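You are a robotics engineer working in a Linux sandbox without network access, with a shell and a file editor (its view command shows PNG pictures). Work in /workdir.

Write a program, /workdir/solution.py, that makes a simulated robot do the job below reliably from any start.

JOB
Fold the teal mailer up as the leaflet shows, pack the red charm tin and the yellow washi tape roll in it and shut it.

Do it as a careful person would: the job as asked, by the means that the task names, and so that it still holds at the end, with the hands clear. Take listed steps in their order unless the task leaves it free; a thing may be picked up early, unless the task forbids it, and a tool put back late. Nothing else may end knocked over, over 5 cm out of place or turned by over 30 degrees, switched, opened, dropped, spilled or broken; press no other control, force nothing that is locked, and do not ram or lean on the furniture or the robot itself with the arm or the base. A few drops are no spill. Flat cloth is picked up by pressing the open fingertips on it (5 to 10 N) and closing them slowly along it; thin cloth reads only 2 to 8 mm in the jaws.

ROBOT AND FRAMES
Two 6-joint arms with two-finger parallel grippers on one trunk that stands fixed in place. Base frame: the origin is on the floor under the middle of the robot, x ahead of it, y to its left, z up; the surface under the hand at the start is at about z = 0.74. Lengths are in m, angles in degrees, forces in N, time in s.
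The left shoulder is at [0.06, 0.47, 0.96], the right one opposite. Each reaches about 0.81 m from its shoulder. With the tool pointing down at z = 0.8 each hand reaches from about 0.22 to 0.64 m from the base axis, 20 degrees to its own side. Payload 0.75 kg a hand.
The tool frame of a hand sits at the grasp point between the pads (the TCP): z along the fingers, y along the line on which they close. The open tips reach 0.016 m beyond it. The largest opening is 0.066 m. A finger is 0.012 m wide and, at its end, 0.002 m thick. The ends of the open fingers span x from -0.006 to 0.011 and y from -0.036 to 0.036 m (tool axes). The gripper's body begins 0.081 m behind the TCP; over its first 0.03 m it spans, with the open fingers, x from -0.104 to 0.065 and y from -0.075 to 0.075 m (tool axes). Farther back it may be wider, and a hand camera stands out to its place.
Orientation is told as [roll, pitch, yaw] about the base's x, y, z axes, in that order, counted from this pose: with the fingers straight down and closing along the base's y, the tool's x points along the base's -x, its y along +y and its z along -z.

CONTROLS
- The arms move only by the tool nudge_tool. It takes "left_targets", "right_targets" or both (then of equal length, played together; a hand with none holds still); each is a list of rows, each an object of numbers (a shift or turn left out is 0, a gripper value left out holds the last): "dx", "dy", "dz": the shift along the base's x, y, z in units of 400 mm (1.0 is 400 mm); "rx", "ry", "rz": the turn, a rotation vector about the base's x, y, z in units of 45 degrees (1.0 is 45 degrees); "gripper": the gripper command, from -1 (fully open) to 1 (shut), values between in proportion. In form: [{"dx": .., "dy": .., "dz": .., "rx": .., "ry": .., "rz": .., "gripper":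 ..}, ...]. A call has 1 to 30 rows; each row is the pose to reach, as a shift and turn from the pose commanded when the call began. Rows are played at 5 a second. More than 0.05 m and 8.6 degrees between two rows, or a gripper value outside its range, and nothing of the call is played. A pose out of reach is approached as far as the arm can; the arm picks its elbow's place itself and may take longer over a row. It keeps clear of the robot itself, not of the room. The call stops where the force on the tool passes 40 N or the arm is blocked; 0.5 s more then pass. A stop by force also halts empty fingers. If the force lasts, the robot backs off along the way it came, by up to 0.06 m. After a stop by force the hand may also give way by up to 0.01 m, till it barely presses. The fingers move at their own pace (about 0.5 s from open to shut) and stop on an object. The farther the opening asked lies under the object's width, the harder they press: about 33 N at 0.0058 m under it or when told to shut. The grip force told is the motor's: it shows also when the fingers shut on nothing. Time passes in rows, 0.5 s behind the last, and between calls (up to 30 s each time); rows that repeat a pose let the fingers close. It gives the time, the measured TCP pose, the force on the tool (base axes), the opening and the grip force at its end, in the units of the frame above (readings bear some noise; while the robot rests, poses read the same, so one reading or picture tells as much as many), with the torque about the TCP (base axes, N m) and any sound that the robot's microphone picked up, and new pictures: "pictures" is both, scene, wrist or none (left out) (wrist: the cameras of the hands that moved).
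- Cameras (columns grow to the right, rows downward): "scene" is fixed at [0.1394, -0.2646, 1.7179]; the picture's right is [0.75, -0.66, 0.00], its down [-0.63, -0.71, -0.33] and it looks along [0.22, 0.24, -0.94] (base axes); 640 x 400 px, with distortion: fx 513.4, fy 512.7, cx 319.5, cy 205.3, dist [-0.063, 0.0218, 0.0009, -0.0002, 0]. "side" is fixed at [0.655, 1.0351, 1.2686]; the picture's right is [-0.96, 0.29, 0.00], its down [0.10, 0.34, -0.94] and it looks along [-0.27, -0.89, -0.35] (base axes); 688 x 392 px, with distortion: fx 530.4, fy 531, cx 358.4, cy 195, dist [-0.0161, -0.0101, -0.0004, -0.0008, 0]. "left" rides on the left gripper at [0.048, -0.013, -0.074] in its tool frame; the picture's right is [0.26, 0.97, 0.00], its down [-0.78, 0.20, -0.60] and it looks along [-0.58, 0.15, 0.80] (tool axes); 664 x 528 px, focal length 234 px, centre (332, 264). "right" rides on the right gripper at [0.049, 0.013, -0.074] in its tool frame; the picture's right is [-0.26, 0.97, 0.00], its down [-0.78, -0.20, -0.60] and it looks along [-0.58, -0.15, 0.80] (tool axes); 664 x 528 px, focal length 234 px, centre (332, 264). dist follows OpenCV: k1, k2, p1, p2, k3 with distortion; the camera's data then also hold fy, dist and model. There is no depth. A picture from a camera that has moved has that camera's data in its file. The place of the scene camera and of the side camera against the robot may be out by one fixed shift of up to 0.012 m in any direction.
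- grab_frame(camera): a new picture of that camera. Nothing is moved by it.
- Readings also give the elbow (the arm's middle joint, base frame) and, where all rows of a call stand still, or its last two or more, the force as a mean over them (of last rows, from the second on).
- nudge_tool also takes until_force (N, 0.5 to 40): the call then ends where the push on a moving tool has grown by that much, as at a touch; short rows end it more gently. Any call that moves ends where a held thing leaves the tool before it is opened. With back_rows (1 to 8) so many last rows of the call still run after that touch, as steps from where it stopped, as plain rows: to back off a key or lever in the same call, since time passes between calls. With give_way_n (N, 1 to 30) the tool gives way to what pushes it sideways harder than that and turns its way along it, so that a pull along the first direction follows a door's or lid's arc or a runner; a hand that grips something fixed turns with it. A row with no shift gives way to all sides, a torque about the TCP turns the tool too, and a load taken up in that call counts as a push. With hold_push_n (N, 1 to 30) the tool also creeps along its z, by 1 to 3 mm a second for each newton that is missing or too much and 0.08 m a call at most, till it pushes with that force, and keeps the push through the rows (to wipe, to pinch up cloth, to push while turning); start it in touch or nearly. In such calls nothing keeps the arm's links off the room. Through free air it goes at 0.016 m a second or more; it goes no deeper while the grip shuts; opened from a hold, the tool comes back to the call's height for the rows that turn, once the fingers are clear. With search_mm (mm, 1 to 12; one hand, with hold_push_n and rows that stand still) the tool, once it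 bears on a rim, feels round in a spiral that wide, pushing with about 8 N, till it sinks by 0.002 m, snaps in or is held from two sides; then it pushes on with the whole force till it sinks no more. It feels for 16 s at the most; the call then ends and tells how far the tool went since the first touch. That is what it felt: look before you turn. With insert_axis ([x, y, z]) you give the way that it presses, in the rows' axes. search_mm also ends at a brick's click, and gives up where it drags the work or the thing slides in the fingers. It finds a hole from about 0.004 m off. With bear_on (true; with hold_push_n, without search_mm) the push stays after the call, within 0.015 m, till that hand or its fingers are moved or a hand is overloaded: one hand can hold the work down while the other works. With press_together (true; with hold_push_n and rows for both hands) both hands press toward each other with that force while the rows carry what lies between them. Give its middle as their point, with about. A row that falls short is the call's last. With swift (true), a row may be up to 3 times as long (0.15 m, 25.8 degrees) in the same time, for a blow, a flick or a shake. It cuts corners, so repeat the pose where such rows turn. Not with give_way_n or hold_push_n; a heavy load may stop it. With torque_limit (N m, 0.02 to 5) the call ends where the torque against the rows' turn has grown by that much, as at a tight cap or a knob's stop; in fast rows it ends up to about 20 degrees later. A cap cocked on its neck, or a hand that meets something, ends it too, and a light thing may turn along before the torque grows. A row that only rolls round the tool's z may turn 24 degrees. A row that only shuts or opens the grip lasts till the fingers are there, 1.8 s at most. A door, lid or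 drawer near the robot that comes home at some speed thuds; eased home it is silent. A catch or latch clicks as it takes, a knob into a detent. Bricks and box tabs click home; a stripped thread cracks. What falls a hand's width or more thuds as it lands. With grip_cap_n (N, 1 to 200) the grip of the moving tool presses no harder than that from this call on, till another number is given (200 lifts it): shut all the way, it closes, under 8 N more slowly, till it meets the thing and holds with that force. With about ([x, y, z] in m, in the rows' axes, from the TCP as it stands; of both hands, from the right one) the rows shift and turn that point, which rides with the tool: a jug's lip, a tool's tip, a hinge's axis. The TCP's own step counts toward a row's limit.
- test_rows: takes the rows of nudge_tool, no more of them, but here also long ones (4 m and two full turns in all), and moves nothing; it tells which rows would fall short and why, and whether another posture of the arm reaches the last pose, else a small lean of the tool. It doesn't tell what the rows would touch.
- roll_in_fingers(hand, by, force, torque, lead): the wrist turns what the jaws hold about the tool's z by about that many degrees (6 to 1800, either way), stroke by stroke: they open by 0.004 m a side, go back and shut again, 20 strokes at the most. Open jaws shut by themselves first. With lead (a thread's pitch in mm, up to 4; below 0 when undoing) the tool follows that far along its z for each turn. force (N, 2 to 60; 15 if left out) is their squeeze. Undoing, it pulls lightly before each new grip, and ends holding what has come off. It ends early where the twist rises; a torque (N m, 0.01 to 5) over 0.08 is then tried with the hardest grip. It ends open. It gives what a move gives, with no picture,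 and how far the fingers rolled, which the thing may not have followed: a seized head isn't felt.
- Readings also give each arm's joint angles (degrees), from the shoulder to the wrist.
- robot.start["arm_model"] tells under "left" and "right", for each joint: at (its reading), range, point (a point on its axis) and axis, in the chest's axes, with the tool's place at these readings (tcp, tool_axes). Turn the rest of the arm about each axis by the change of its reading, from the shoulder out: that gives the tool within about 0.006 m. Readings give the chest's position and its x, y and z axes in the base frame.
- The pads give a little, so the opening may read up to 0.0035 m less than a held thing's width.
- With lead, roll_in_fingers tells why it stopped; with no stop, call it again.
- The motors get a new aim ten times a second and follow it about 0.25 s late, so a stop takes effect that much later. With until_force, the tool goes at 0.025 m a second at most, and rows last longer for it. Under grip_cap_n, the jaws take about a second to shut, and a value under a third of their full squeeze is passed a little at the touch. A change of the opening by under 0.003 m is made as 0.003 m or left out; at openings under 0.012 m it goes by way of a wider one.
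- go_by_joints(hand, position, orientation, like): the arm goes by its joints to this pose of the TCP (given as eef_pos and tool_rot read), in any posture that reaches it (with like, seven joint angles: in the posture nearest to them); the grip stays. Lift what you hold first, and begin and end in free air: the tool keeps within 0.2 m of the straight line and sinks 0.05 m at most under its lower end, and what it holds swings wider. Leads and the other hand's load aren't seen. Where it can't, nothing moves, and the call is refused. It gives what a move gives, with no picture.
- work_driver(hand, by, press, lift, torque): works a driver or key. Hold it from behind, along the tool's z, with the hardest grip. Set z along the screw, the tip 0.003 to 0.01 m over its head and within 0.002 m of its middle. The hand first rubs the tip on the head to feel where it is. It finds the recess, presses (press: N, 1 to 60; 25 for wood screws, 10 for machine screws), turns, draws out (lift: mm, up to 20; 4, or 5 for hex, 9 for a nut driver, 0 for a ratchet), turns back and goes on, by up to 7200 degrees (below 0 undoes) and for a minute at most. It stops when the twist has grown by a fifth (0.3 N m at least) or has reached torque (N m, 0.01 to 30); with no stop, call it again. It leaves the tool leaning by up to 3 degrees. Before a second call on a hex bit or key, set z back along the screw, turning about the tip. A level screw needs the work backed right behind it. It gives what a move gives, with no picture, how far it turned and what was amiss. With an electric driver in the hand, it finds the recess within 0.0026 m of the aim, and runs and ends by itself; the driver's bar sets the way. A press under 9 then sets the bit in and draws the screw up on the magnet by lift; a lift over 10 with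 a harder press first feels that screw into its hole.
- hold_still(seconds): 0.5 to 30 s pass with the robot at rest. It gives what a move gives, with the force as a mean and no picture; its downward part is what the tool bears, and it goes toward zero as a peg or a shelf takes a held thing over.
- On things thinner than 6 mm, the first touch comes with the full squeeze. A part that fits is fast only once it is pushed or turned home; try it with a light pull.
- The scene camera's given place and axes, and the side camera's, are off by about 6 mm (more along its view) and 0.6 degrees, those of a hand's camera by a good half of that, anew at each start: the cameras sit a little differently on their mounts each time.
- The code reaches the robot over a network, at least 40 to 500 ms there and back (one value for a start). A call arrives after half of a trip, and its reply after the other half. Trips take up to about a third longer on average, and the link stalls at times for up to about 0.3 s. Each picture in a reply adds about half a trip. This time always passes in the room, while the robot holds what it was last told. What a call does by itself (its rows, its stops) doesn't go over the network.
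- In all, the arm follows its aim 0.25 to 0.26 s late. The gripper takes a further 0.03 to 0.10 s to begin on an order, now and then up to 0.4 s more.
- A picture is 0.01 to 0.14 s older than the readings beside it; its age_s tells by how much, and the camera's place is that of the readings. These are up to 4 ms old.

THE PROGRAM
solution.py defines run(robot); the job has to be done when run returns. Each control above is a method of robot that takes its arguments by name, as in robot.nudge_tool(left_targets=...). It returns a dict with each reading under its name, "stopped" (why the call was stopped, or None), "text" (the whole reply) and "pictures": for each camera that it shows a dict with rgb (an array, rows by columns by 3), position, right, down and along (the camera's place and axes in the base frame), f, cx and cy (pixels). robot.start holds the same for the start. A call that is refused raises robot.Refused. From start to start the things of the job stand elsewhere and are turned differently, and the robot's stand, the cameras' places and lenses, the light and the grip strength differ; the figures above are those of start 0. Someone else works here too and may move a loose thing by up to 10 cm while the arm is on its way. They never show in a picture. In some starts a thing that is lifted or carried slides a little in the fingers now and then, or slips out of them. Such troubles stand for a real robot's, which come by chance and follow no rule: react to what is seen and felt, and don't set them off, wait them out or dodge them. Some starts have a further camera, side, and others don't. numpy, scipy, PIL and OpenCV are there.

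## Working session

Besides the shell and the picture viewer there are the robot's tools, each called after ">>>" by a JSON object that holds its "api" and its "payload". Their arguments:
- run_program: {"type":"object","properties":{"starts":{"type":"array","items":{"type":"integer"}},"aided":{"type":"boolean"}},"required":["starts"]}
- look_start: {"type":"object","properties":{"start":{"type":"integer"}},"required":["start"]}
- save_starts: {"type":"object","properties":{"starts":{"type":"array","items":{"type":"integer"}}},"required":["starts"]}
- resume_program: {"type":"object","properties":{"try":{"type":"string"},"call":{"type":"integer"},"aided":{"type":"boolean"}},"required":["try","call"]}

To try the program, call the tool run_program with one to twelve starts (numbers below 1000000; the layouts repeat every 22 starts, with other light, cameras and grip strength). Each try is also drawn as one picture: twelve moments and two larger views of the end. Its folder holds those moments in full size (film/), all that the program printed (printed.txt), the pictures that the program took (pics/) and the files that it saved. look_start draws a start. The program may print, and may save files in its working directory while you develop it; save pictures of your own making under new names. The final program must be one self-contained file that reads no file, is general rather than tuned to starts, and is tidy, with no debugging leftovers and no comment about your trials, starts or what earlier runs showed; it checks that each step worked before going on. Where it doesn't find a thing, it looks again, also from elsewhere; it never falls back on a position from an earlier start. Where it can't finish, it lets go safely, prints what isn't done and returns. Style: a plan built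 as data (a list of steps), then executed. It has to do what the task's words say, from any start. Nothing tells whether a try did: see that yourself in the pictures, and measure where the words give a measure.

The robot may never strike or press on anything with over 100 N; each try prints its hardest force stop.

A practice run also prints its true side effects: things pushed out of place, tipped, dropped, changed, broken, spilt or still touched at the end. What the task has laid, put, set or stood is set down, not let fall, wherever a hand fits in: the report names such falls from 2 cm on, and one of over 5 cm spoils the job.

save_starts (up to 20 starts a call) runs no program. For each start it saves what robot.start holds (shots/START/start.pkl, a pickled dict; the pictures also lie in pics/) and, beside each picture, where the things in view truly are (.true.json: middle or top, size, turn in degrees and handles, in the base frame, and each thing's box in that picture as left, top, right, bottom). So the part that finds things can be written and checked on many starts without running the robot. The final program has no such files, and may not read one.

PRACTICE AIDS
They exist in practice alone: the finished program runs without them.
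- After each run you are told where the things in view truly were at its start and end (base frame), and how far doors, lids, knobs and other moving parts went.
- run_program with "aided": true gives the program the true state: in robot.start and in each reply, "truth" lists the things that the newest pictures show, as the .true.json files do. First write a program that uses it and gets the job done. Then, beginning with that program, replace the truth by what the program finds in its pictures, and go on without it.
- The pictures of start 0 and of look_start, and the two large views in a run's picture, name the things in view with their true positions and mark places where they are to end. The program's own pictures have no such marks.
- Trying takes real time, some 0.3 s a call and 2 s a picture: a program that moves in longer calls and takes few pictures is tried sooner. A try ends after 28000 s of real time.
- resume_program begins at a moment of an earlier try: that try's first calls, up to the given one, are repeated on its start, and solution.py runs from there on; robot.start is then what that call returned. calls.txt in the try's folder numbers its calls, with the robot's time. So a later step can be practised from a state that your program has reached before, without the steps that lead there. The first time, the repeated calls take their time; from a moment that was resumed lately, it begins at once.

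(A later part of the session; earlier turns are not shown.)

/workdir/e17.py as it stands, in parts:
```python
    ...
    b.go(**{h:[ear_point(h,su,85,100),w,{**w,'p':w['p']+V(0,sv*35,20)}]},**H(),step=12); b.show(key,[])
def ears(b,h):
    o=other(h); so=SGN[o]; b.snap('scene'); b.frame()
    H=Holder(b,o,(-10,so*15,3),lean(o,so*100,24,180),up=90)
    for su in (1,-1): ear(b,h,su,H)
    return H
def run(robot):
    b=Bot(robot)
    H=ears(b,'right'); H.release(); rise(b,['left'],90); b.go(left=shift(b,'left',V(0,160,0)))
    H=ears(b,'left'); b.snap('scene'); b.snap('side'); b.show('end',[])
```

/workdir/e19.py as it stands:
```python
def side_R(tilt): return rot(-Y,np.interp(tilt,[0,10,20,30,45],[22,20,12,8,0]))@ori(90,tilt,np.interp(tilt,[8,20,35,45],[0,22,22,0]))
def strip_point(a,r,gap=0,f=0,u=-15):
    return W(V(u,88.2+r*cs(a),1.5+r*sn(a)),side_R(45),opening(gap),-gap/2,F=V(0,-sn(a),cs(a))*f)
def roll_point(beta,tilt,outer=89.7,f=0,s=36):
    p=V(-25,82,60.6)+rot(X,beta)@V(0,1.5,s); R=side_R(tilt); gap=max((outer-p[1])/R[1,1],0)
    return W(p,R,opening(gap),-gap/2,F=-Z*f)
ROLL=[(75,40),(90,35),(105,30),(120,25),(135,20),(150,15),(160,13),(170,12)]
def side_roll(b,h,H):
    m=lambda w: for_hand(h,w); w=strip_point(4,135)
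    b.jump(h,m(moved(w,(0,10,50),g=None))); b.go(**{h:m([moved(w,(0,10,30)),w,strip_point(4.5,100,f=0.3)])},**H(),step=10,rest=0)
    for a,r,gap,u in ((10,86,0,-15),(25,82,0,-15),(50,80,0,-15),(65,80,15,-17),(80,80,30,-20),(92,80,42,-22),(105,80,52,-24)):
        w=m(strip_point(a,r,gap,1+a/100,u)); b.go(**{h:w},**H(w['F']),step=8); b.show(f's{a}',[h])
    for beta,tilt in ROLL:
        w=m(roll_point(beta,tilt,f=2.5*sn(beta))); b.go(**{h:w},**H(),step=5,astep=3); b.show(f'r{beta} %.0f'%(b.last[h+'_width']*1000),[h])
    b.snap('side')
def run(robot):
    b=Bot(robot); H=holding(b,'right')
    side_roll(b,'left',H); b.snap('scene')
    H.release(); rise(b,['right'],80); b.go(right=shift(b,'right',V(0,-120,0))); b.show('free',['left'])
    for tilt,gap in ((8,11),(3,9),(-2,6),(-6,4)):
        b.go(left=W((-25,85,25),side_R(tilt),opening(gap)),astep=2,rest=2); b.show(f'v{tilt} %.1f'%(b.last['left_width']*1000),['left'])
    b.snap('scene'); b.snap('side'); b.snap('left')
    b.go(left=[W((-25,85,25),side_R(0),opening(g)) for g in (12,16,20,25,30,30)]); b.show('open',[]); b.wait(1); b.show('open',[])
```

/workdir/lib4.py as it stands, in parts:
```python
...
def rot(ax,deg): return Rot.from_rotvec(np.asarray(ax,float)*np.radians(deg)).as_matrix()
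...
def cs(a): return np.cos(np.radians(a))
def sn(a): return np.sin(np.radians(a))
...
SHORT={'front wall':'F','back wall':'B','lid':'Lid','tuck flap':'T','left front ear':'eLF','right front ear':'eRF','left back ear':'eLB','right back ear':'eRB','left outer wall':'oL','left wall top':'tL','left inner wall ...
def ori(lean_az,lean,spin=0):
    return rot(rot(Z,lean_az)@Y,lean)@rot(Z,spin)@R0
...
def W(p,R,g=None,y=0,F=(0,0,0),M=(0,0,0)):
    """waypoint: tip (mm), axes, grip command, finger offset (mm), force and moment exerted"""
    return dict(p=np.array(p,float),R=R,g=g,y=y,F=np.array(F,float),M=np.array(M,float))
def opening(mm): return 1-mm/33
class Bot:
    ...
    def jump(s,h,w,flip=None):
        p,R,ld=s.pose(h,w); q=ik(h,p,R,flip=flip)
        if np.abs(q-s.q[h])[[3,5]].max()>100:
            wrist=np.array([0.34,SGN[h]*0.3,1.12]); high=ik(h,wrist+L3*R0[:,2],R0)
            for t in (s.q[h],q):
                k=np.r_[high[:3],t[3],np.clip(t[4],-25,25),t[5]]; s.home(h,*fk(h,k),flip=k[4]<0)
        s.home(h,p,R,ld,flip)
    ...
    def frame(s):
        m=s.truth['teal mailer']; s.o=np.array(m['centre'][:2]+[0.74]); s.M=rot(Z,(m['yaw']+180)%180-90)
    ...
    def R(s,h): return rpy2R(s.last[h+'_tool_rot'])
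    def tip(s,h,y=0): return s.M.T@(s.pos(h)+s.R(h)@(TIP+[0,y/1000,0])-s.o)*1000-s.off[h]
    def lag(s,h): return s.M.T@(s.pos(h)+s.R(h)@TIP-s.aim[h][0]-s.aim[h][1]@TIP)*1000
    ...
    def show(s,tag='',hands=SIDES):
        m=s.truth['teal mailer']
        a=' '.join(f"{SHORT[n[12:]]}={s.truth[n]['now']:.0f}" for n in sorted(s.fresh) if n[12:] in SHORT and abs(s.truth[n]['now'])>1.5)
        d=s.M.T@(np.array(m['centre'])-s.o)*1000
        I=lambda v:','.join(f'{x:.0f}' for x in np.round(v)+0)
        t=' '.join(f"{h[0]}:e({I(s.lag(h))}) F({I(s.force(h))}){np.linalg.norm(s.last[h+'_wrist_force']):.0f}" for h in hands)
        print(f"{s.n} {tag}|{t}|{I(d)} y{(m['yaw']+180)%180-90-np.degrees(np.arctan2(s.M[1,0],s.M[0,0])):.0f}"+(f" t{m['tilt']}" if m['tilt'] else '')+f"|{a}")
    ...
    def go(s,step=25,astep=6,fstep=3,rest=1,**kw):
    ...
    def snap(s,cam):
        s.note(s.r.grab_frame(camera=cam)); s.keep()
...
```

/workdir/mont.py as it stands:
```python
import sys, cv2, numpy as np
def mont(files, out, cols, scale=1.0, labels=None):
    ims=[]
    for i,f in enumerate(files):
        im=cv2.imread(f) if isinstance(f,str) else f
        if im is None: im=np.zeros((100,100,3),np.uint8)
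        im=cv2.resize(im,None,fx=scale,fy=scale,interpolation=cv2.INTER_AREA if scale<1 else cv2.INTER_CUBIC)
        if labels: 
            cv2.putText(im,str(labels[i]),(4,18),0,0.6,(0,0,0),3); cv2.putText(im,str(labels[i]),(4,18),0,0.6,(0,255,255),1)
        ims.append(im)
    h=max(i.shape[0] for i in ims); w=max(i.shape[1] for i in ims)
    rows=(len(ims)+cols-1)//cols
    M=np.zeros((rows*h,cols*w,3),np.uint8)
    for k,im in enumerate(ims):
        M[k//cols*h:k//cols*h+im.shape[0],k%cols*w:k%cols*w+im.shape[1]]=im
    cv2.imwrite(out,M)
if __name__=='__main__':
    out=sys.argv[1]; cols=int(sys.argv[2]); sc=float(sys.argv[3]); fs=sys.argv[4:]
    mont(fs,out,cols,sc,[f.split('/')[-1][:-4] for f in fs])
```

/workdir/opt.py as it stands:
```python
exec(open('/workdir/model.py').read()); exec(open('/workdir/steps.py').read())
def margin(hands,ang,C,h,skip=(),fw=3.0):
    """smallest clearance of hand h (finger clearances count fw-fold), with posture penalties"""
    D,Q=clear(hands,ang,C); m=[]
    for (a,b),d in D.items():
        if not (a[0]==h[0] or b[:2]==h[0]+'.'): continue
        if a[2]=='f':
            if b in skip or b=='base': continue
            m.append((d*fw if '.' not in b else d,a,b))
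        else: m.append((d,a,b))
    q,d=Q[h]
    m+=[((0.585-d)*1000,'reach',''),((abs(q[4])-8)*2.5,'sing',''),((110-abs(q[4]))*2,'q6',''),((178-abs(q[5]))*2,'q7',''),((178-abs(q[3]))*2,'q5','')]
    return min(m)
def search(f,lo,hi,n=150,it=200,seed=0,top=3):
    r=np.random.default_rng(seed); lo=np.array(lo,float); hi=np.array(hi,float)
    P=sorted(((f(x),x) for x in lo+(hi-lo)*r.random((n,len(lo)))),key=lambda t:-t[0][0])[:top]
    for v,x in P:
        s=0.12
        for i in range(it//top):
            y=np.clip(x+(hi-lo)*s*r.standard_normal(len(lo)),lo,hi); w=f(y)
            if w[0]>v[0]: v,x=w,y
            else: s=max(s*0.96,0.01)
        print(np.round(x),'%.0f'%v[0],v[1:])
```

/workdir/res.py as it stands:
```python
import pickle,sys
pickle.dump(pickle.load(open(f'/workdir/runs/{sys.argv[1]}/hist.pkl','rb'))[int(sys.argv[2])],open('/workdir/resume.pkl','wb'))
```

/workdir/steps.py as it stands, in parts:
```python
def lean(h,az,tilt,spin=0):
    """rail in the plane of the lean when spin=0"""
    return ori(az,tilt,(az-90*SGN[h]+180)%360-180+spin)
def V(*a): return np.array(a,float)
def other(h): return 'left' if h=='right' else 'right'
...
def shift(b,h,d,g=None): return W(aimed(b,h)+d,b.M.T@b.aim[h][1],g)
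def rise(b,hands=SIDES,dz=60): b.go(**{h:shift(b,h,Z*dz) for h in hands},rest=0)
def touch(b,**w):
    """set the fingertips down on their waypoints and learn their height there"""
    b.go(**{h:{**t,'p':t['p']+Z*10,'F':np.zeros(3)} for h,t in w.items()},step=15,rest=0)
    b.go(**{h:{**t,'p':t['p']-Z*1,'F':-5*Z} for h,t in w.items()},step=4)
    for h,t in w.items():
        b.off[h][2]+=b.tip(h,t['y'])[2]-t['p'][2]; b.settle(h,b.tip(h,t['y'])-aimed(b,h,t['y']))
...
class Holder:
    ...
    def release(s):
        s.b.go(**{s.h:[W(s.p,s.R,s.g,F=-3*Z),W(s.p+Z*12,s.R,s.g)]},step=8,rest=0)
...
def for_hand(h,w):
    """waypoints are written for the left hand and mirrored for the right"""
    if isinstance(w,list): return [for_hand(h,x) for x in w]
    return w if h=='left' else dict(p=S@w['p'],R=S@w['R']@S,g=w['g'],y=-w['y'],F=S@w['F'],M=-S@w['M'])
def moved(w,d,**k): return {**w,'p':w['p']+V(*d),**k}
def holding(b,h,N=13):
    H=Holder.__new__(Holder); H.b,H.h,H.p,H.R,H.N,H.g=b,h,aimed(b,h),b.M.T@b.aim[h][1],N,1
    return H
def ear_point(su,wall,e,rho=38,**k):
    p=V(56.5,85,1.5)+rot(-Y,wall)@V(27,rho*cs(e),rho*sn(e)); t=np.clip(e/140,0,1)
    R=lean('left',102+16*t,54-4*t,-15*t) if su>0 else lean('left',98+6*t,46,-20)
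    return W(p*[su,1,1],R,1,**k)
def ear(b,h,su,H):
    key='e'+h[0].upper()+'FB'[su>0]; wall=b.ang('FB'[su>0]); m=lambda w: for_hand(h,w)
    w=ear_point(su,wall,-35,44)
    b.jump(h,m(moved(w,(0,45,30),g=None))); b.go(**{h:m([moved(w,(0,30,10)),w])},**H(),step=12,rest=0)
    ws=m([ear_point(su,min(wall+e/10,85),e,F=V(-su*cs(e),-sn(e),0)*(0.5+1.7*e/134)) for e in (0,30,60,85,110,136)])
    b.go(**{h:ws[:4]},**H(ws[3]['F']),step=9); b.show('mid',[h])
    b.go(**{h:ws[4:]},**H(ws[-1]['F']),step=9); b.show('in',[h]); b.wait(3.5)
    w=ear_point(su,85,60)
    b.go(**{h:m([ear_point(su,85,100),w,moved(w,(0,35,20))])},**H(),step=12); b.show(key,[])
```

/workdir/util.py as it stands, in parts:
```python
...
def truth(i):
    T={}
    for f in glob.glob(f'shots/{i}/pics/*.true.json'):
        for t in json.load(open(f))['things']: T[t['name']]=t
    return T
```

>>> {"api": "resume_program", "payload": {"try": "027_start19", "call": 145, "aided": true}}

```text
start 19: the program ran to its end; ended at 310 s after 33 calls; force stops 4, the hardest at 40 N; side effects: swap box left inner is still touched; picture: runs/028_start19/film.png
truly, at the start (base frame, m): teal mailer middle [0.351, 0.036, 0.741], turned -95.0 degrees; red charm tin middle [0.399, -0.3, 0.749], turned -104.0 degrees; teal mailer inside top [0.355, 0.035, 0.743], turned -95.0 degrees; yellow washi tape roll middle [0.412, 0.369, 0.748], turned -105.0 degrees; teal mailer left wall top middle [0.363, 0.186, 0.741], turned to 0.0 degrees (shut 90.0, open 0.0); teal mailer left inner wall middle [0.366, 0.218, 0.741], turned to 0.0 degrees (shut 90.0, open 0.0); teal mailer left outer wall middle [0.361, 0.153, 0.741], turned to -0.0 degrees (shut 90.0, open 0.0); teal mailer left back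 ear middle [0.444, 0.138, 0.741], turned to 0.0 degrees (shut 90.0, open 0.0); teal mailer left front ear middle [0.275, 0.152, 0.741], turned to -0.0 degrees (shut 90.0, open 0.0); teal mailer left lid wing middle [0.53, 0.12, 0.741], turned to 0.0 degrees (shut 90.0, open 0.0); teal mailer back wall middle [0.437, 0.029, 0.741], turned to -0.0 degrees (shut 90.0, open 0.0); teal mailer front wall middle [0.265, 0.043, 0.741], turned to 0.0 degrees (shut 90.0, open 0.0); teal mailer right wall top middle [0.338, -0.115, 0.741], turned to 0.0 degrees (shut 90.0, open 0.0); teal mailer right inner wall middle [0.336, -0.147, 0.741], turned to 0.0 degrees (shut 90.0, open 0.0); teal mailer right outer wall middle [0.341, -0.082, 0.741], turned to -0.0 degrees (shut 90.0, open 0.0); teal mailer right front ear middle [0.257, -0.067, 0.741], turned to -0.0 degrees (shut 90.0, open 0.0)
truly, at the end (base frame, m): teal mailer middle [0.382, 0.027, 0.742], turned -95.0 degrees; red charm tin middle [0.399, -0.3, 0.749], turned -104.0 degrees; teal mailer inside top [0.386, 0.026, 0.743], turned -95.0 degrees; yellow washi tape roll middle [0.412, 0.369, 0.748], turned -105.0 degrees; teal mailer left inner wall middle [0.388, 0.094, 0.801], turned to 6.4 degrees (shut 90.0, open 0.0); teal mailer left wall top middle [0.391, 0.126, 0.799], turned to 96.1 degrees (shut 90.0, open 0.0); teal mailer left front ear middle [0.356, 0.116, 0.771], turned to 87.2 degrees (shut 90.0, open 0.0); teal mailer right wall top middle [0.368, -0.124, 0.742], turned to 0.5 degrees (shut 90.0, open 0.0); teal mailer right front ear middle [0.338, -0.064, 0.772], turned to 67.9 degrees (shut 90.0, open 0.0); teal mailer left outer wall middle [0.391, 0.122, 0.77], turned to 75.1 degrees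 (shut 90.0, open 0.0); teal mailer right outer wall middle [0.371, -0.091, 0.742], turned to -0.1 degrees (shut 90.0, open 0.0); teal mailer right inner wall middle [0.365, -0.156, 0.742], turned to 0.4 degrees (shut 90.0, open 0.0); teal mailer left back ear middle [0.429, 0.093, 0.772], turned to 126.5 degrees (shut 90.0, open 0.0); teal mailer right back ear middle [0.41, -0.068, 0.773], turned to 73.2 degrees (shut 90.0, open 0.0); teal mailer front wall middle [0.324, 0.032, 0.771], turned to 85.6 degrees (shut 90.0, open 0.0); teal mailer left lid wing middle [0.465, 0.118, 0.855], turned to 0.0 degrees (shut 90.0, open 0.0)
truly, parts that move: teal mailer left wall top turns from 90 (shut) to 0 (open) degrees: 0 at the start, 0 to 121.8 on the way, 96.1 at the end; teal mailer left inner wall turns from 90 (shut) to 0 (open) degrees: 0 at the start, -31.5 to 64.6 on the way, 6.4 at the end; teal mailer left outer wall turns from 90 (shut) to 0 (open) degrees: -0 at the start, -0.1 to 88.3 on the way, 75.1 at the end; teal mailer left back ear turns from 90 (shut) to 0 (open) degrees: 0 at the start, -1.2 to 151.3 on the way, 126.5 at the end; teal mailer left front ear turns from 90 (shut) to 0 (open) degrees: -0 at the start, -13 to 150.6 on the way, 87.2 at the end; teal mailer left lid wing turns from 90 (shut) to 0 (open) degrees: 0 at the start, 0 to 0 on the way, 0 at the end; teal mailer back wall turns from 90 (shut) to 0 (open) degrees: -0 at the start, -0 to 83.6 on the way, 83.6 at the end; teal mailer front wall turns from 90 (shut) to 0 (open) degrees: 0 at the start, 0 to 87 on the way, 85.6 at the end
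83 iL=46 oL=4 tL=11 eRB=73 eRF=85
151 s25|l:e(3,1,2) F(0,-2,0)7|2,0,1 y-1|B=66 F=74 eLB=81 eLF=83 iL=46 oL=15 tL=11 eRB=73 eRF=85
152 s50|l:e(1,0,3) F(-1,0,3)4|2,0,1 y-1|B=66 F=74 eLB=81 eLF=83 iL=55 oL=32 tL=14 eRB=73 eRF=85
153 s65|l:e(2,2,2) F(0,-3,-1)6|2,0,1 y-1|B=66 F=74 eLB=81 eLF=83 iL=64 oL=36 tL=17 eRB=73 eRF=85
154 s80|l:e(3,0,3) F(-1,-2,-2)7|2,0,1 y-1|B=66 F=74 eLB=81 eLF=83 iL=64 oL=50 tL=16 eRB=73 eRF=85
155 s92|l:e(5,1,8) F(0,-5,-9)21|2,0,1 y-1|B=66 F=74 eLB=81 eLF=83 iL=60 oL=62 tL=21 eRB=73 eRF=85
156 s105|l:e(7,-2,14) F(-4,0,-6)23|3,0,1 y-1|B=67 F=75 eLB=111 eLF=107 oL=69 tL=100 eRB=73 eRF=85
157 r75 54|l:e(17,-1,23) F(0,-4,-12)17|3,0,1 y-1|B=71 F=80 eLB=134 eLF=134 iL=-13 oL=81 tL=107 eRB=73 eRF=85
158 r90 55|l:e(28,3,29) F(8,-17,-36)21|3,0,1 y-1|B=68 F=78 eLB=124 eLF=122 iL=-23 oL=77 tL=115 eRB=73 eRF=85
159 r105 55|l:e(27,-2,35) F(1,-8,-23)30|3,0,1 y-1|B=69 F=80 eLB=130 eLF=134 iL=-32 oL=80 tL=122 eRB=73 eRF=85
  STOPPED stopped in row 3 (left hand): the force on the tool passed its limit at 40 N (the readings
160 r120 47|l:e(0,0,0) F(0,0,0)8|3,0,1 y-1|B=72 F=84 eLB=140 eLF=151 iL=-10 oL=86 tL=104 eRB=73 eRF=85
  STOPPED stopped in row 12 (left hand): the force on the tool passed its limit at 40 N (the reading
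161 r135 39|l:e(0,0,0) F(0,0,0)4|3,0,1 y-1|B=75 F=85 eLB=144 eLF=95 oL=87 tL=93 eRB=73 eRF=85
  STOPPED stopped in row 12 (left hand): the force on the tool passed its limit at 40 N (the reading
162 r150 28|l:e(0,0,0) F(0,0,0)5|3,0,1 y-1|B=76 F=85 eLB=139 eLF=89 iL=5 oL=86 tL=89 eRB=73 eRF=85
163 r160 18|l:e(13,-29,44) F(2,2,-27)39|3,0,1 y-1|B=78 F=85 eLB=138 eLF=89 iL=8 oL=86 tL=88 eRB=73 eRF=85
164 r170 12|l:e(11,-32,43) F(3,2,-30)36|3,0,1 y-1|B=82 F=85 eLB=148 eLF=89 iL=8 oL=88 tL=88 eRB=73 eRF=85
  STOPPED stopped in row 4 (left hand): the force on the tool passed its limit at 40 N (the readings
169 free|l:e(0,0,0) F(0,0,1)2|3,-2,1 y-1|F=86 eLB=144 eLF=89 iL=9 oL=86 tL=88 eRB=73 eRF=68
170 v8 8.1|l:e(10,-30,41) F(5,-1,-30)37|3,-2,1 y-1|F=85 eLB=131 eLF=88 iL=9 oL=81 tL=90 eRB=73 eRF=68
171 v3 6.7|l:e(10,-31,40) F(4,0,-33)34|3,-2,1 y-1|F=85 eLB=136 eLF=88 iL=9 oL=82 tL=90 eRB=73 eRF=68
172 v-2 4.5|l:e(11,-30,39) F(3,2,-30)35|3,-2,1 y-1|F=85 eLB=140 eLF=88 iL=11 oL=83 tL=90 eRB=73 eRF=68
173 v-6 3.6|l:e(11,-29,38) F(0,4,-21)33|3,-2,1 y-1|F=85 eLB=139 eLF=88 iL=11 oL=82 tL=90 eRB=73 eRF=68
177 open||2,1,2 y-1|F=85 eLB=126 eLF=87 iL=6 oL=75 tL=96 eRB=73 eRF=68
178 open||2,1,2 y-1|F=86 eLB=126 eLF=87 iL=6 oL=75 tL=96 eRB=73 eRF=68
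```

```bash
cd /workdir; python3 - <<'E'
s=open('e19.py').read()
s=s.replace("side_R(45),opening(gap)","side_R(np.interp(a,[10,60],[45,50])),opening(gap)")
s=s.replace("ROLL=[(75,40),(90,35),(105,30),(120,25),(135,20),(150,15),(160,13),(170,12)]","ROLL=[(75,48),(90,41),(105,33),(120,26),(135,20),(150,15),(160,13),(170,12)]")
s=s.replace("((10,86,0,-15),(25,82,0,-15),(50,80,0,-15),(65,80,15,-17),(80,80,30,-20),(92,80,42,-22),(105,80,52,-24))","((10,86,0,-15),(25,82,0,-15),(40,80,15,-15),(50,80,35,-15),(60,80,55,-17),(80,80,66,-20),(92,80,66,-22),(105,80,66,-24))")
s=s.replace("gap=max((outer-p[1])/R[1,1],0)","gap=np.clip((outer-p[1])/R[1,1],0,66)")
s=s.replace("b.show(f'r{beta} %.0f'%(b.last[h+'_width']*1000),[h])","b.show(f'r{beta} %.0f'%(b.last[h+'_width']*1000),[h])\n        assert np.abs(b.lag(h)).max()<18")
open('e19.py','w').write(s)
s=open('lib4.py').read()
s=s.replace("""a=' '.join(f"{SHORT[n[12:]]}={s.truth[n]['now']:.0f}" for n in sorted(s.fresh) if n[12:] in SHORT and abs(s.truth[n]['now'])>1.5)""",
"""seen=s.__dict__.setdefault('seen',{}); ch=[n for n in sorted(s.fresh) if n[12:] in SHORT and abs(s.truth[n]['now']-seen.get(n,0))>1.5]
        a=' '.join(f"{SHORT[n[12:]]}={s.truth[n]['now']:.0f}" for n in ch); seen.update({n:s.truth[n]['now'] for n in ch})""")
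open('lib4.py','w').write(s)
E
cat lib4.py steps.py e19.py > solution.py
```

```text
(no output)
```

>>> {"api": "resume_program", "payload": {"try": "027_start19", "call": 145, "aided": true}}

```text
start 19: the program ran to its end; ended at 306 s after 34 calls; force stops 0; side effects: swap box left side is still touched; swap box left inner is still touched; picture: runs/029_start19/film.png
truly, at the start (base frame, m): teal mailer middle [0.351, 0.036, 0.741], turned -95.0 degrees; red charm tin middle [0.399, -0.3, 0.749], turned -104.0 degrees; teal mailer inside top [0.355, 0.035, 0.743], turned -95.0 degrees; yellow washi tape roll middle [0.412, 0.369, 0.748], turned -105.0 degrees; teal mailer left wall top middle [0.363, 0.186, 0.741], turned to 0.0 degrees (shut 90.0, open 0.0); teal mailer left inner wall middle [0.366, 0.218, 0.741], turned to 0.0 degrees (shut 90.0, open 0.0); teal mailer left outer wall middle [0.361, 0.153, 0.741], turned to -0.0 degrees (shut 90.0, open 0.0); teal mailer left back ear middle [0.444, 0.138, 0.741], turned to 0.0 degrees (shut 90.0, open 0.0); teal mailer left front ear middle [0.275, 0.152, 0.741], turned to -0.0 degrees (shut 90.0, open 0.0); teal mailer left lid wing middle [0.53, 0.12, 0.741], turned to 0.0 degrees (shut 90.0, open 0.0); teal mailer back wall middle [0.437, 0.029, 0.741], turned to -0.0 degrees (shut 90.0, open 0.0); teal mailer front wall middle [0.265, 0.043, 0.741], turned to 0.0 degrees (shut 90.0, open 0.0); teal mailer right wall top middle [0.338, -0.115, 0.741], turned to 0.0 degrees (shut 90.0, open 0.0); teal mailer right inner wall middle [0.336, -0.147, 0.741], turned to 0.0 degrees (shut 90.0, open 0.0); teal mailer right outer wall middle [0.341, -0.082, 0.741], turned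 to -0.0 degrees (shut 90.0, open 0.0); teal mailer right front ear middle [0.257, -0.067, 0.741], turned to -0.0 degrees (shut 90.0, open 0.0)
truly, at the end (base frame, m): teal mailer middle [0.383, 0.029, 0.741], turned -95.0 degrees; red charm tin middle [0.399, -0.3, 0.749], turned -104.0 degrees; teal mailer inside top [0.387, 0.028, 0.743], turned -95.0 degrees; yellow washi tape roll middle [0.412, 0.369, 0.748], turned -105.0 degrees; teal mailer left front ear middle [0.351, 0.117, 0.775], turned to 89.4 degrees (shut 90.0, open 0.0); teal mailer left wall top middle [0.392, 0.116, 0.804], turned to 18.9 degrees (shut 90.0, open 0.0); teal mailer left inner wall middle [0.389, 0.093, 0.788], turned to 111.5 degrees (shut 90.0, open 0.0); teal mailer left outer wall middle [0.392, 0.117, 0.771], turned to 89.5 degrees (shut 90.0, open 0.0); teal mailer left back ear middle [0.436, 0.109, 0.777], turned to 89.3 degrees (shut 90.0, open 0.0); teal mailer front wall middle [0.319, 0.035, 0.77], turned to 73.9 degrees (shut 90.0, open 0.0); teal mailer right front ear middle [0.335, -0.054, 0.775], turned to 84.6 degrees (shut 90.0, open 0.0); teal mailer right back ear middle [0.42, -0.067, 0.777], turned to 73.2 degrees (shut 90.0, open 0.0); teal mailer right wall top middle [0.369, -0.122, 0.742], turned to 0.5 degrees (shut 90.0, open 0.0); teal mailer right outer wall middle [0.372, -0.089, 0.742], turned to 0.1 degrees (shut 90.0, open 0.0); teal mailer right inner wall middle [0.366, -0.154, 0.742], turned to 0.4 degrees (shut 90.0, open 0.0); teal mailer right lid wing middle [0.475, -0.079, 0.847], turned to 1.0 degrees (shut 90.0, open 0.0)
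truly, parts that move: teal mailer left wall top turns from 90 (shut) to 0 (open) degrees: 0 at the start, 0 to 21.4 on the way, 18.9 at the end; teal mailer left inner wall turns from 90 (shut) to 0 (open) degrees: 0 at the start, 0 to 111.5 on the way, 111.5 at the end; teal mailer left outer wall turns from 90 (shut) to 0 (open) degrees: -0 at the start, -0 to 93.2 on the way, 89.5 at the end; teal mailer left back ear turns from 90 (shut) to 0 (open) degrees: 0 at the start, 0 to 98 on the way, 89.3 at the end; teal mailer left front ear turns from 90 (shut) to 0 (open) degrees: -0 at the start, -0 to 101.2 on the way, 89.4 at the end; teal mailer left lid wing turns from 90 (shut) to 0 (open) degrees: 0 at the start, 0 to 0 on the way, 0 at the end; teal mailer back wall turns from 90 (shut) to 0 (open) degrees: -0 at the start, -0 to 66 on the way, 66 at the end; teal mailer front wall turns from 90 (shut) to 0 (open) degrees: 0 at the start, 0 to 74.2 on the way, 73.9 at the end
150 s10|l:e(2,0,3) F(0,-1,0)6|2,0,1 y-1|B=66 F=74 eLB=81 eLF=83 iL=46 oL=4 tL=11 eRB=73 eRF=85
151 s25|l:e(2,1,2) F(1,-2,1)7|2,0,1 y-1|oL=15
152 s40|l:e(3,1,2) F(-1,-1,2)6|2,0,1 y-1|iL=50 oL=27 tL=13
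153 s50|l:e(3,0,4) F(0,-2,-3)3|2,0,1 y-1|iL=58 oL=30 tL=15
154 s60|l:e(2,0,2) F(2,-4,-4)3|2,0,1 y-1|iL=66 tL=17
155 s80|l:e(2,-1,3) F(-2,0,1)5|2,0,1 y-1|iL=69 oL=44
156 s92|l:e(2,0,2) F(-2,0,0)7|2,0,1 y-1|iL=72 oL=52
157 s105|l:e(1,0,1) F(0,-2,-3)8|2,0,1 y-1|iL=75 oL=62
158 r75 63|l:e(3,6,-3) F(1,-5,-3)9|2,0,1 y-1|eLB=86 eLF=87 oL=82 tL=15
159 r90 59|l:e(4,2,0) F(0,-2,-1)1|2,0,1 y-1|eLB=96 eLF=97 oL=92
160 r105 55|l:e(3,4,0) F(4,-7,-11)6|2,0,1 y-1|eLF=94 iL=96
161 r120 46|l:e(3,2,4) F(13,-16,-35)7|3,0,1 y-1|eLB=98 eLF=101 iL=106
162 r135 42|l:e(3,-2,9) F(14,-16,-32)24|3,0,1 y-1|eLB=95 eLF=97 iL=110 tL=17
163 r150 36|l:e(2,-7,13) F(6,-4,-13)29|3,0,1 y-1|
164 r160 35|l:e(2,-11,15) F(3,0,-15)30|3,0,1 y-1|eLF=95 tL=19
165 r170 34|l:e(1,-14,17) F(4,-1,-11)25|3,-1,1 y-1|eLB=93
170 free|l:e(1,-13,17) F(5,-1,-16)23|3,-1,1 y-1|eLB=91 eLF=91 oL=90 tL=21
171 v8 32.5|l:e(2,-17,17) F(2,2,-11)21|3,-1,1 y-1|
172 v3 31.9|l:e(2,-18,19) F(3,1,-10)18|3,-1,1 y-1|
173 v-2 31.4|l:e(2,-18,19) F(3,2,-12)21|3,-1,1 y-1|
174 v-6 31.9|l:e(2,-18,20) F(0,4,-11)21|3,-1,1 y-1|
178 open||3,3,1 y-1|tL=19
179 open||3,3,1 y-1|
```

```bash
cd /workdir; ls runs/029_start19/pics/*.png; python3 - <<'E'
import cv2,glob
from mont import mont
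f=sorted(glob.glob('runs/029_start19/pics/*.png'))
im=[cv2.imread(x) for x in f]
sc=[i for x,i in zip(f,im) if 'scene' in x][-1]; sd=[i for x,i in zip(f,im) if 'side' in x][-1]; lf=[i for x,i in zip(f,im) if 'left' in x][-1]
mont([cv2.resize(sc[130:300,200:420],None,fx=3,fy=3,interpolation=cv2.INTER_CUBIC),cv2.resize(sd[130:300,260:480],None,fx=3,fy=3,interpolation=cv2.INTER_CUBIC),lf],'v/a.png',3)
E
```

```text
runs/029_start19/pics/209_side.png
runs/029_start19/pics/210_scene.png
runs/029_start19/pics/218_scene.png
runs/029_start19/pics/219_side.png
runs/029_start19/pics/220_left.png
```

View /workdir/v/a.png

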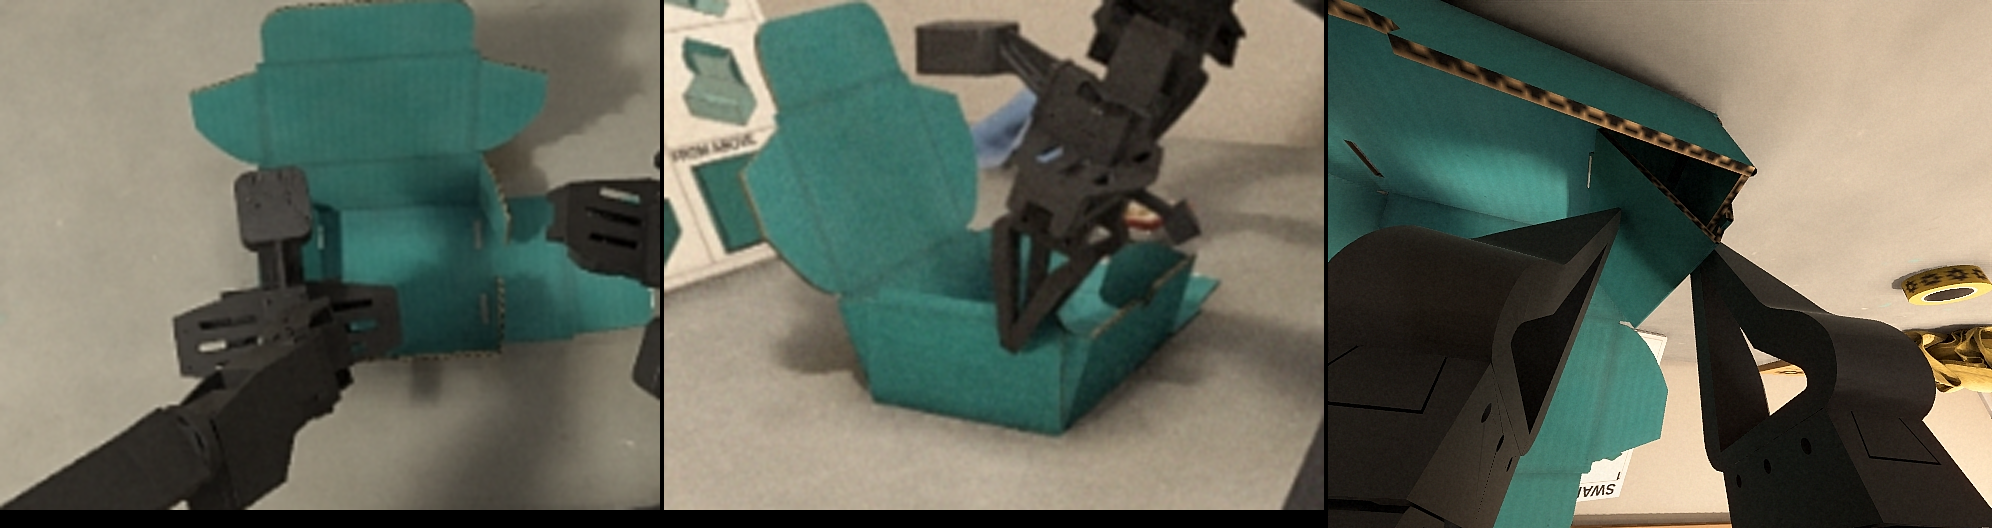

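```bash
cd /workdir; python3 - <<'E'
import cv2,glob,numpy as np
from mont import mont
lf=cv2.imread('runs/029_start19/pics/220_left.png'); g=lambda x:(255*(x/255.)**0.55).astype(np.uint8)
sd=cv2.imread('runs/029_start19/pics/219_side.png')
mont([g(cv2.resize(lf[100:340,230:470],None,fx=3,fy=3,interpolation=cv2.INTER_CUBIC)),g(cv2.resize(sd[190:290,335:455],None,fx=7,fy=7,interpolation=cv2.INTER_CUBIC))],'v/a.png',2)
E
```

```text
(no output)
```

View /workdir/v/a.png

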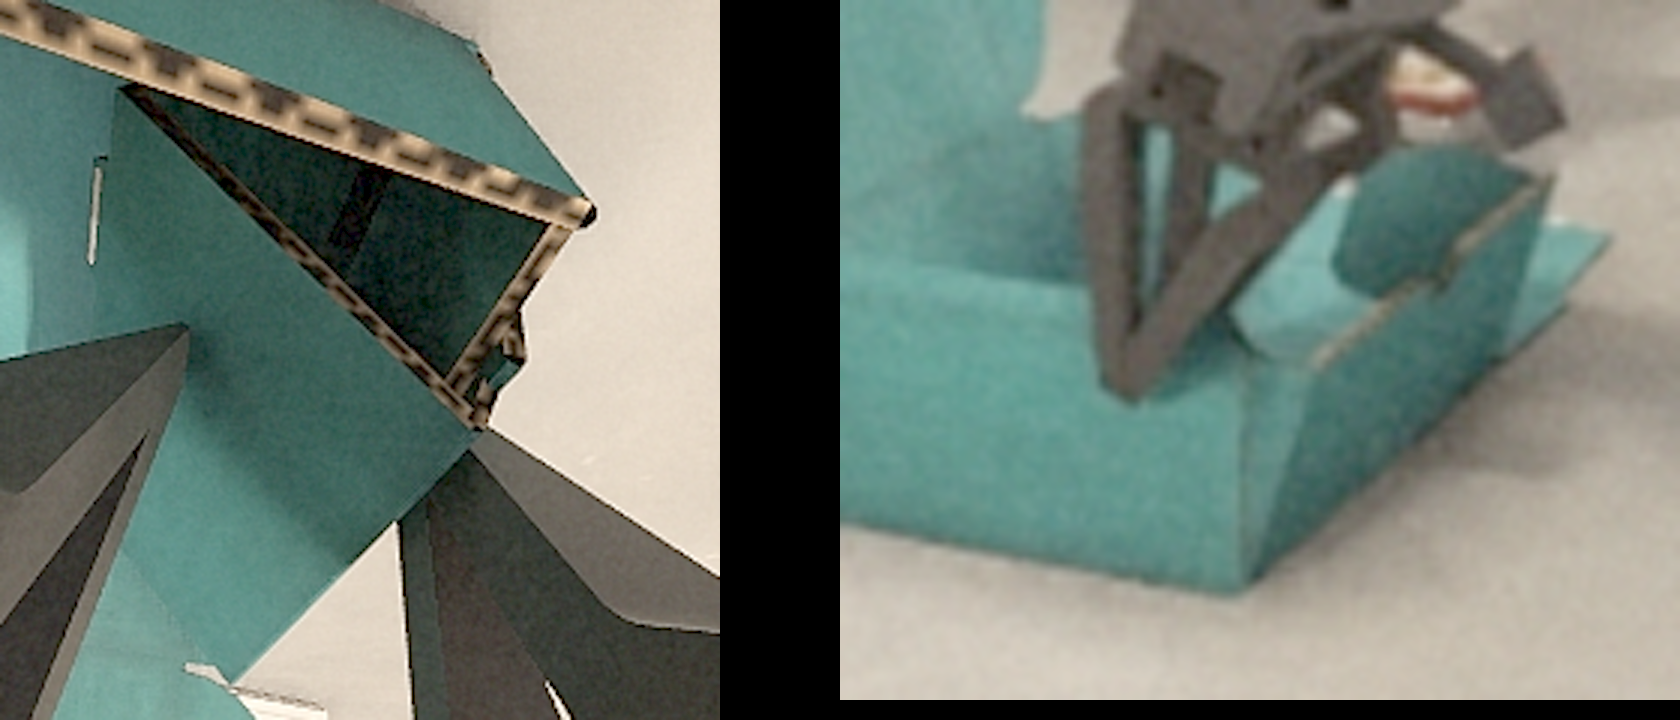

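```bash
cd /workdir
python3 - <<'E'
s=open('steps.py').read()
s=s.replace("p=V(56.5,85,1.5)+rot(-Y,wall)@V(27,rho*cs(e),rho*sn(e)); t=np.clip(e/140,0,1)","p=V(56.5,85,1.5)+rot(-Y,wall)@V(np.interp(e,[75,136],[33,12]) if z is None else z,rho*cs(e),rho*sn(e)); t=np.clip(e/140,0,1)")
s=s.replace("def ear_point(su,wall,e,rho=38,**k):","def ear_point(su,wall,e,rho=40,z=None,**k):")
s=s.replace("R=lean('left',102+16*t,54-4*t,-15*t)","R=lean('left',102+16*t,54-7*t,-20*t)")
s=s.replace("ear_point(su,min(wall+e/10,85),e,F=V(-su*cs(e),-sn(e),0)*(0.5+1.7*e/134))","ear_point(su,min(wall+e/10,87),e,F=V(-su*cs(e),-sn(e),-0.7*(e>90))*(0.5+1.7*e/134))")
s=s.replace("""    w=ear_point(su,85,60)
    b.go(**{h:m([ear_point(su,85,100),w,moved(w,(0,35,20))])}""","""    w=ear_point(su,85,60,z=16)
    b.go(**{h:m([ear_point(su,85,100,z=12),w,moved(w,(0,35,30))])}""")
s+='''def ears(b,h):
    o=other(h); so=SGN[o]; b.snap('scene'); b.frame()
    H=Holder(b,o,(-10,so*15,3),lean(o,so*100,24,180),up=90)
    for su in (1,-1): ear(b,h,su,H)
    return H
def side_lift(b,h,H):
    m=lambda w: for_hand(h,w); c=V(-10,150.5,0); r=61; R=ori(90,12); y=33
    rad=lambda a: V(0,cs(a),sn(a)); tan=lambda a: V(0,-sn(a),cs(a))
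    b.jump(h,m(W(c+Y*(r+9)+Z*40,R,-1,y))); b.go(**{h:m(W(c+Y*(r+9)+Z*25,R,-1,y))},**H(),rest=0)
    touch(b,**{h:m(W(c+Y*(r+9),R,-1,y))}); fa=9; ft=2.5
    w=m(W(c+Y*r,R,-1,y,F=-Y*fa-4*Z)); b.go(**{h:w},**H(w['F']*1.1,1),step=4,rest=2); b.show('pre')
    t=b.tip(h,w['y'])*[1,SGN[h],1]; c1=V(t[0],t[1]-r,0); a=0
    for goal in (12,24,36,48,58):
        w=m(W(c1+r*rad(goal),R,-1,y,F=-fa*rad((a+goal)/2)*(1-goal/120)+min(goal/18,1)*ft*tan(goal)))
        b.go(**{h:w},**H(w['F']),step=4)
        t=b.tip(h,w['y'])*[1,SGN[h],1]-c1; a=np.degrees(np.arctan2(t[2],t[1])); b.show(f'a {a:.0f} r {np.hypot(t[2],t[1]):.0f}',[h])
    b.go(**{h:m([W(c1+r*rad(a)+Y*10,R,-1,y),W(c+Y*(r+20)+Z*60,R,-1,y)])},**H(),step=10); b.show('rest',[])
'''
open('steps.py','w').write(s)
s=open('e19.py').read()
s=s.replace("""    b=Bot(robot); H=holding(b,'right')
""","""    b=Bot(robot)
    H=ears(b,'right'); H.release(); rise(b,['left'],90); b.go(left=shift(b,'left',V(0,160,0)))
    H=ears(b,'left'); b.go(left=shift(b,'left',V(0,60,40)),**H()); side_lift(b,'left',H)
""")
open('e20.py','w').write(s)
E
python3 - <<'E'
exec(open('/workdir/opt.py').read())
Hw=W((-10,-15,3),lean('right',-100,24,180),1)
for su in (1,-1):
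  for e in (-35,30,85,110,136):
    k='eL'+'FB'[su>0]
    print(su,e,'%.0f %s %s'%margin({'left':ear_point(su,82,e),'right':Hw},{**dict(B=82,F=82,eLB=80,eRB=80,eRF=80),k:max(e,0)},(386,0),'left',skip=(k,)),end='; ')
E
cat lib4.py steps.py e20.py > solution.py; python3 res.py 025_start19 84
```

```text
1 -35 18 l.rail wL; 1 30 29 l.rail iL; 1 85 22 l.rail iL; 1 110 11 l.cam eLF; 1 136 3 l.block wL; -1 -35 41 l.rail table; -1 30 47 l.rail table; -1 85 25 l.block wL; -1 110 10 l.block wL; -1 136 12 l.block wL; 
```

>>> {"api": "resume_program", "payload": {"try": "025_start19", "call": 84, "aided": true}}

```text
start 19: the program ran to its end; ended at 297 s after 87 calls; force stops 0; side effects: swap box flap is still touched; picture: runs/030_start19/film.png
truly, at the start (base frame, m): teal mailer middle [0.351, 0.036, 0.741], turned -95.0 degrees; red charm tin middle [0.399, -0.3, 0.749], turned -104.0 degrees; teal mailer inside top [0.355, 0.035, 0.743], turned -95.0 degrees; yellow washi tape roll middle [0.412, 0.369, 0.748], turned -105.0 degrees; teal mailer left wall top middle [0.363, 0.186, 0.741], turned to 0.0 degrees (shut 90.0, open 0.0); teal mailer left inner wall middle [0.366, 0.218, 0.741], turned to 0.0 degrees (shut 90.0, open 0.0); teal mailer left outer wall middle [0.361, 0.153, 0.741], turned to -0.0 degrees (shut 90.0, open 0.0); teal mailer left back ear middle [0.444, 0.138, 0.741], turned to 0.0 degrees (shut 90.0, open 0.0); teal mailer left front ear middle [0.275, 0.152, 0.741], turned to -0.0 degrees (shut 90.0, open 0.0); teal mailer left lid wing middle [0.53, 0.12, 0.741], turned to 0.0 degrees (shut 90.0, open 0.0); teal mailer back wall middle [0.437, 0.029, 0.741], turned to -0.0 degrees (shut 90.0, open 0.0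); teal mailer front wall middle [0.265, 0.043, 0.741], turned to 0.0 degrees (shut 90.0, open 0.0); teal mailer right wall top middle [0.338, -0.115, 0.741], turned to 0.0 degrees (shut 90.0, open 0.0); teal mailer right inner wall middle [0.336, -0.147, 0.741], turned to 0.0 degrees (shut 90.0, open 0.0); teal mailer right outer wall middle [0.341, -0.082, 0.741], turned to -0.0 degrees (shut 90.0, open 0.0); teal mailer right front ear middle [0.257, -0.067, 0.741], turned to -0.0 degrees (shut 90.0, open 0.0)
truly, at the end (base frame, m): teal mailer middle [0.352, 0.013, 0.742], turned -127.0 degrees; red charm tin middle [0.399, -0.3, 0.749], turned -104.0 degrees; teal mailer inside top [0.355, 0.011, 0.743], turned -127.0 degrees; yellow washi tape roll middle [0.412, 0.369, 0.748], turned -105.0 degrees; teal mailer left front ear middle [0.376, 0.13, 0.772], turned to 26.9 degrees (shut 90.0, open 0.0); teal mailer right lid wing middle [0.391, -0.14, 0.834], turned to -0.2 degrees (shut 90.0, open 0.0); teal mailer lid middle [0.45, -0.062, 0.834], turned to -1.2 degrees (shut 90.0, open 0.0); teal mailer left outer wall middle [0.424, 0.107, 0.742], turned to 0.0 degrees (shut 90.0, open 0.0); teal mailer front wall middle [0.302, 0.052, 0.77], turned to 76.4 degrees (shut 90.0, open 0.0); teal mailer left wall top middle [0.444, 0.133, 0.742], turned to 0.3 degrees (shut 90.0, open 0.0); teal mailer right back ear middle [0.339, -0.091, 0.778], turned to 74.9 degrees (shut 90.0, open 0.0); teal mailer tuck flap middle [0.488, -0.091, 0.898], turned to 0.2 degrees (shut 90.0, open 0.0); teal mailer left back ear middle [0.447, 0.05, 0.779], turned to 85.7 degrees (shut 90.0, open 0.0); teal mailer back wall middle [0.411, -0.031, 0.766], turned to 54.8 degrees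 (shut 90.0, open 0.0); teal mailer left inner wall middle [0.463, 0.159, 0.742], turned to 0.2 degrees (shut 90.0, open 0.0); teal mailer right outer wall middle [0.28, -0.08, 0.742], turned to 0.5 degrees (shut 90.0, open 0.0)
truly, parts that move: teal mailer left wall top turns from 90 (shut) to 0 (open) degrees: 0 at the start, 0 to 0.5 on the way, 0.3 at the end; teal mailer left inner wall turns from 90 (shut) to 0 (open) degrees: 0 at the start, 0 to 0.3 on the way, 0.2 at the end; teal mailer left outer wall turns from 90 (shut) to 0 (open) degrees: -0 at the start, -0.2 to 0.5 on the way, 0 at the end; teal mailer left back ear turns from 90 (shut) to 0 (open) degrees: 0 at the start, -1.3 to 150.1 on the way, 85.7 at the end; teal mailer left front ear turns from 90 (shut) to 0 (open) degrees: -0 at the start, -13 to 52.7 on the way, 26.9 at the end; teal mailer left lid wing turns from 90 (shut) to 0 (open) degrees: 0 at the start, 0 to 0 on the way, 0 at the end; teal mailer back wall turns from 90 (shut) to 0 (open) degrees: -0 at the start, -0 to 79.2 on the way, 54.8 at the end; teal mailer front wall turns from 90 (shut) to 0 (open) degrees: 0 at the start, 0 to 96.1 on the way, 76.4 at the end
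95 mid|r:e(-2,2,2) F(3,4,-4)7|2,-2,1 y0|B=79 F=85 eLF=-13 eRB=89 eRF=-13
96 in|r:e(1,-1,-1) F(5,7,-7)8|2,-2,1 y0|eRB=131
98 eRB||2,-2,1 y0|eRB=75
101 mid|r:e(-14,5,-2) F(1,-5,4)15|12,4,2 y8|B=77 F=96 eRF=25
102 in|r:e(-8,3,-2) F(0,-1,0)8|17,8,1 y11|F=86 eRF=6
104 eRF||18,7,1 y12|eRF=7
116 mid|l:e(-1,-2,2) F(-3,3,3)6|0,1,1 y0|B=79 eLB=97
117 in|l:e(0,0,0) F(2,-3,-8)8|0,1,1 y0|B=72 eLB=149
119 eLB||0,1,1 y0|eLB=86
122 mid|l:e(-11,-1,-2) F(9,-10,-6)14|16,-11,2 y-12|F=95 eLF=27
123 in|l:e(-9,-2,-5) F(-2,4,6)5|23,-18,1 y-17|F=86 eLF=10
125 eLF||23,-18,1 y-17|
133 pre|l:e(-6,-12,2) F(4,-4,-3)5 r:e(3,2,0) F(-2,7,-15)13|10,-5,1 y-18|eLF=17
134 a 22 r 49|l:e(-3,-14,6) F(3,-4,-4)5|9,-4,1 y-18|F=91 eLF=14
135 a 33 r 52|l:e(-4,-12,5) F(-2,3,3)6|9,-4,1 y-18|F=88 eLF=10
136 a 44 r 55|l:e(-5,-10,3) F(-2,2,2)6|9,-4,1 y-18|F=86
137 a 55 r 57|l:e(-4,-8,2) F(-1,1,-1)6|9,-4,1 y-18|
138 a 65 r 59|l:e(-3,-7,2) F(1,-1,-3)4|9,-4,1 y-18|
139 rest||9,-4,1 y-18|
142 s10|l:e(0,-1,2) F(0,-1,-2)6|9,-4,1 y-18|
143 s25|l:e(1,-2,2) F(0,0,0)5|9,-4,1 y-18|
144 s40|l:e(0,-2,3) F(0,0,1)5|9,-4,1 y-18|
145 s50|l:e(0,-3,4) F(-2,4,4)2|9,-4,1 y-18|
146 s60|l:e(1,-3,4) F(-2,3,2)4|9,-4,1 y-18|
147 s80|l:e(-1,-3,3) F(0,-1,-2)5|9,-4,1 y-18|
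148 s92|l:e(-2,-2,1) F(1,-2,-4)6|9,-4,1 y-18|
149 s105|l:e(-2,-2,0) F(1,-3,-5)7|9,-4,1 y-18|
150 r75 63|l:e(1,6,-7) F(0,-2,0)10|9,-4,1 y-18|F=96
151 r90 58|l:e(-1,2,-4) F(1,-3,-6)5|9,-4,1 y-18|F=85
152 r105 55|l:e(-1,1,-3) F(-2,5,6)4|9,-4,1 y-18|
153 r120 48|l:e(-1,1,-2) F(0,0,-2)9|9,-4,1 y-18|
154 r135 40|l:e(-1,2,-3) F(1,-1,-3)7|9,-4,1 y-18|F=80
155 r150 29|l:e(-2,0,-2) F(-1,2,-2)8|9,-4,1 y-18|F=74 eLF=24
156 r160 24|l:e(-5,0,-3) F(1,0,-7)9|9,-5,1 y-19|F=66 eLF=41
157 r170 21|l:e(-5,-2,-2) F(1,1,-3)4|10,-5,1 y-19|F=64 eLF=53
162 free|l:e(0,1,-2) F(-1,1,3)2|-34,-13,3 y-45 t1|B=58 F=68 eLF=25
163 v8 11.5|l:e(1,0,0) F(-1,0,3)8|-36,-11,4 y-46 t1|B=56 eLF=41
  STOPPED stopped in row 4 (left hand): the held thing left the tool; the commanded pose is now the 
164 v3 9.5|l:e(0,0,0) F(0,0,0)4|-39,-12,4 y-45 t1|F=72 eLF=43
165 v-2 7.3|l:e(3,3,-1) F(-3,1,8)9|-42,-10,3 y-46 t1|B=55 F=76 eLF=52
166 v-6 6.7|l:e(6,3,0) F(-2,-2,7)9|-42,-9,4 y-45 t1|F=80 eLF=45
170 open||-45,-13,2 y-45|F=76 eLF=27
171 open||-45,-13,2 y-45|
```

```bash
cd /workdir
python3 - <<'E'
exec(open('/workdir/opt.py').read())
Hw=W((-10,-15,3),lean('right',-100,24,180),1)
for su in (1,-1):
  for e,rho in ((-35,44),(20,42),(85,40),(136,40)):
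    k='eL'+'FB'[su>0]
    p=(V(56.5,85,1.5)+rot(-Y,84)@V(13,rho*cs(e),rho*sn(e)))*[su,1,1]
    def f(x): return margin({'left':W(p,lean('left',x[0],x[1],x[2]),1),'right':Hw},{**dict(B=84,F=84,eLB=80,eRB=80,eRF=80),k:max(e,0)},(386,0),'left',skip=(k,'oL','tL','iL'))
    print(su,e,end=' '); search(f,[70,30,-75],[135,70,75],n=70,it=70,top=1)
E
```

```text
1 -35 [ 72.  49. -58.] 27 ('l.rail', 'wL')
1 20 [109.  44. -35.] 30 ('l.motor', 'wL')
1 85 [106.  42.  -1.] 23 ('l.cam', 'eLF')
1 136 [112.  54. -75.] 9 ('l.cam', 'tL')
-1 -35 [ 89.  35. -17.] 44 ('l.rail', 'table')
-1 20 [118.  44. -55.] 41 ('l.cam', 'table')
-1 85 [134.  45.   4.] 31 ('l.rail', 'table')
-1 136 [87. 40. 35.] 22 ('l.rail', 'iL')
```

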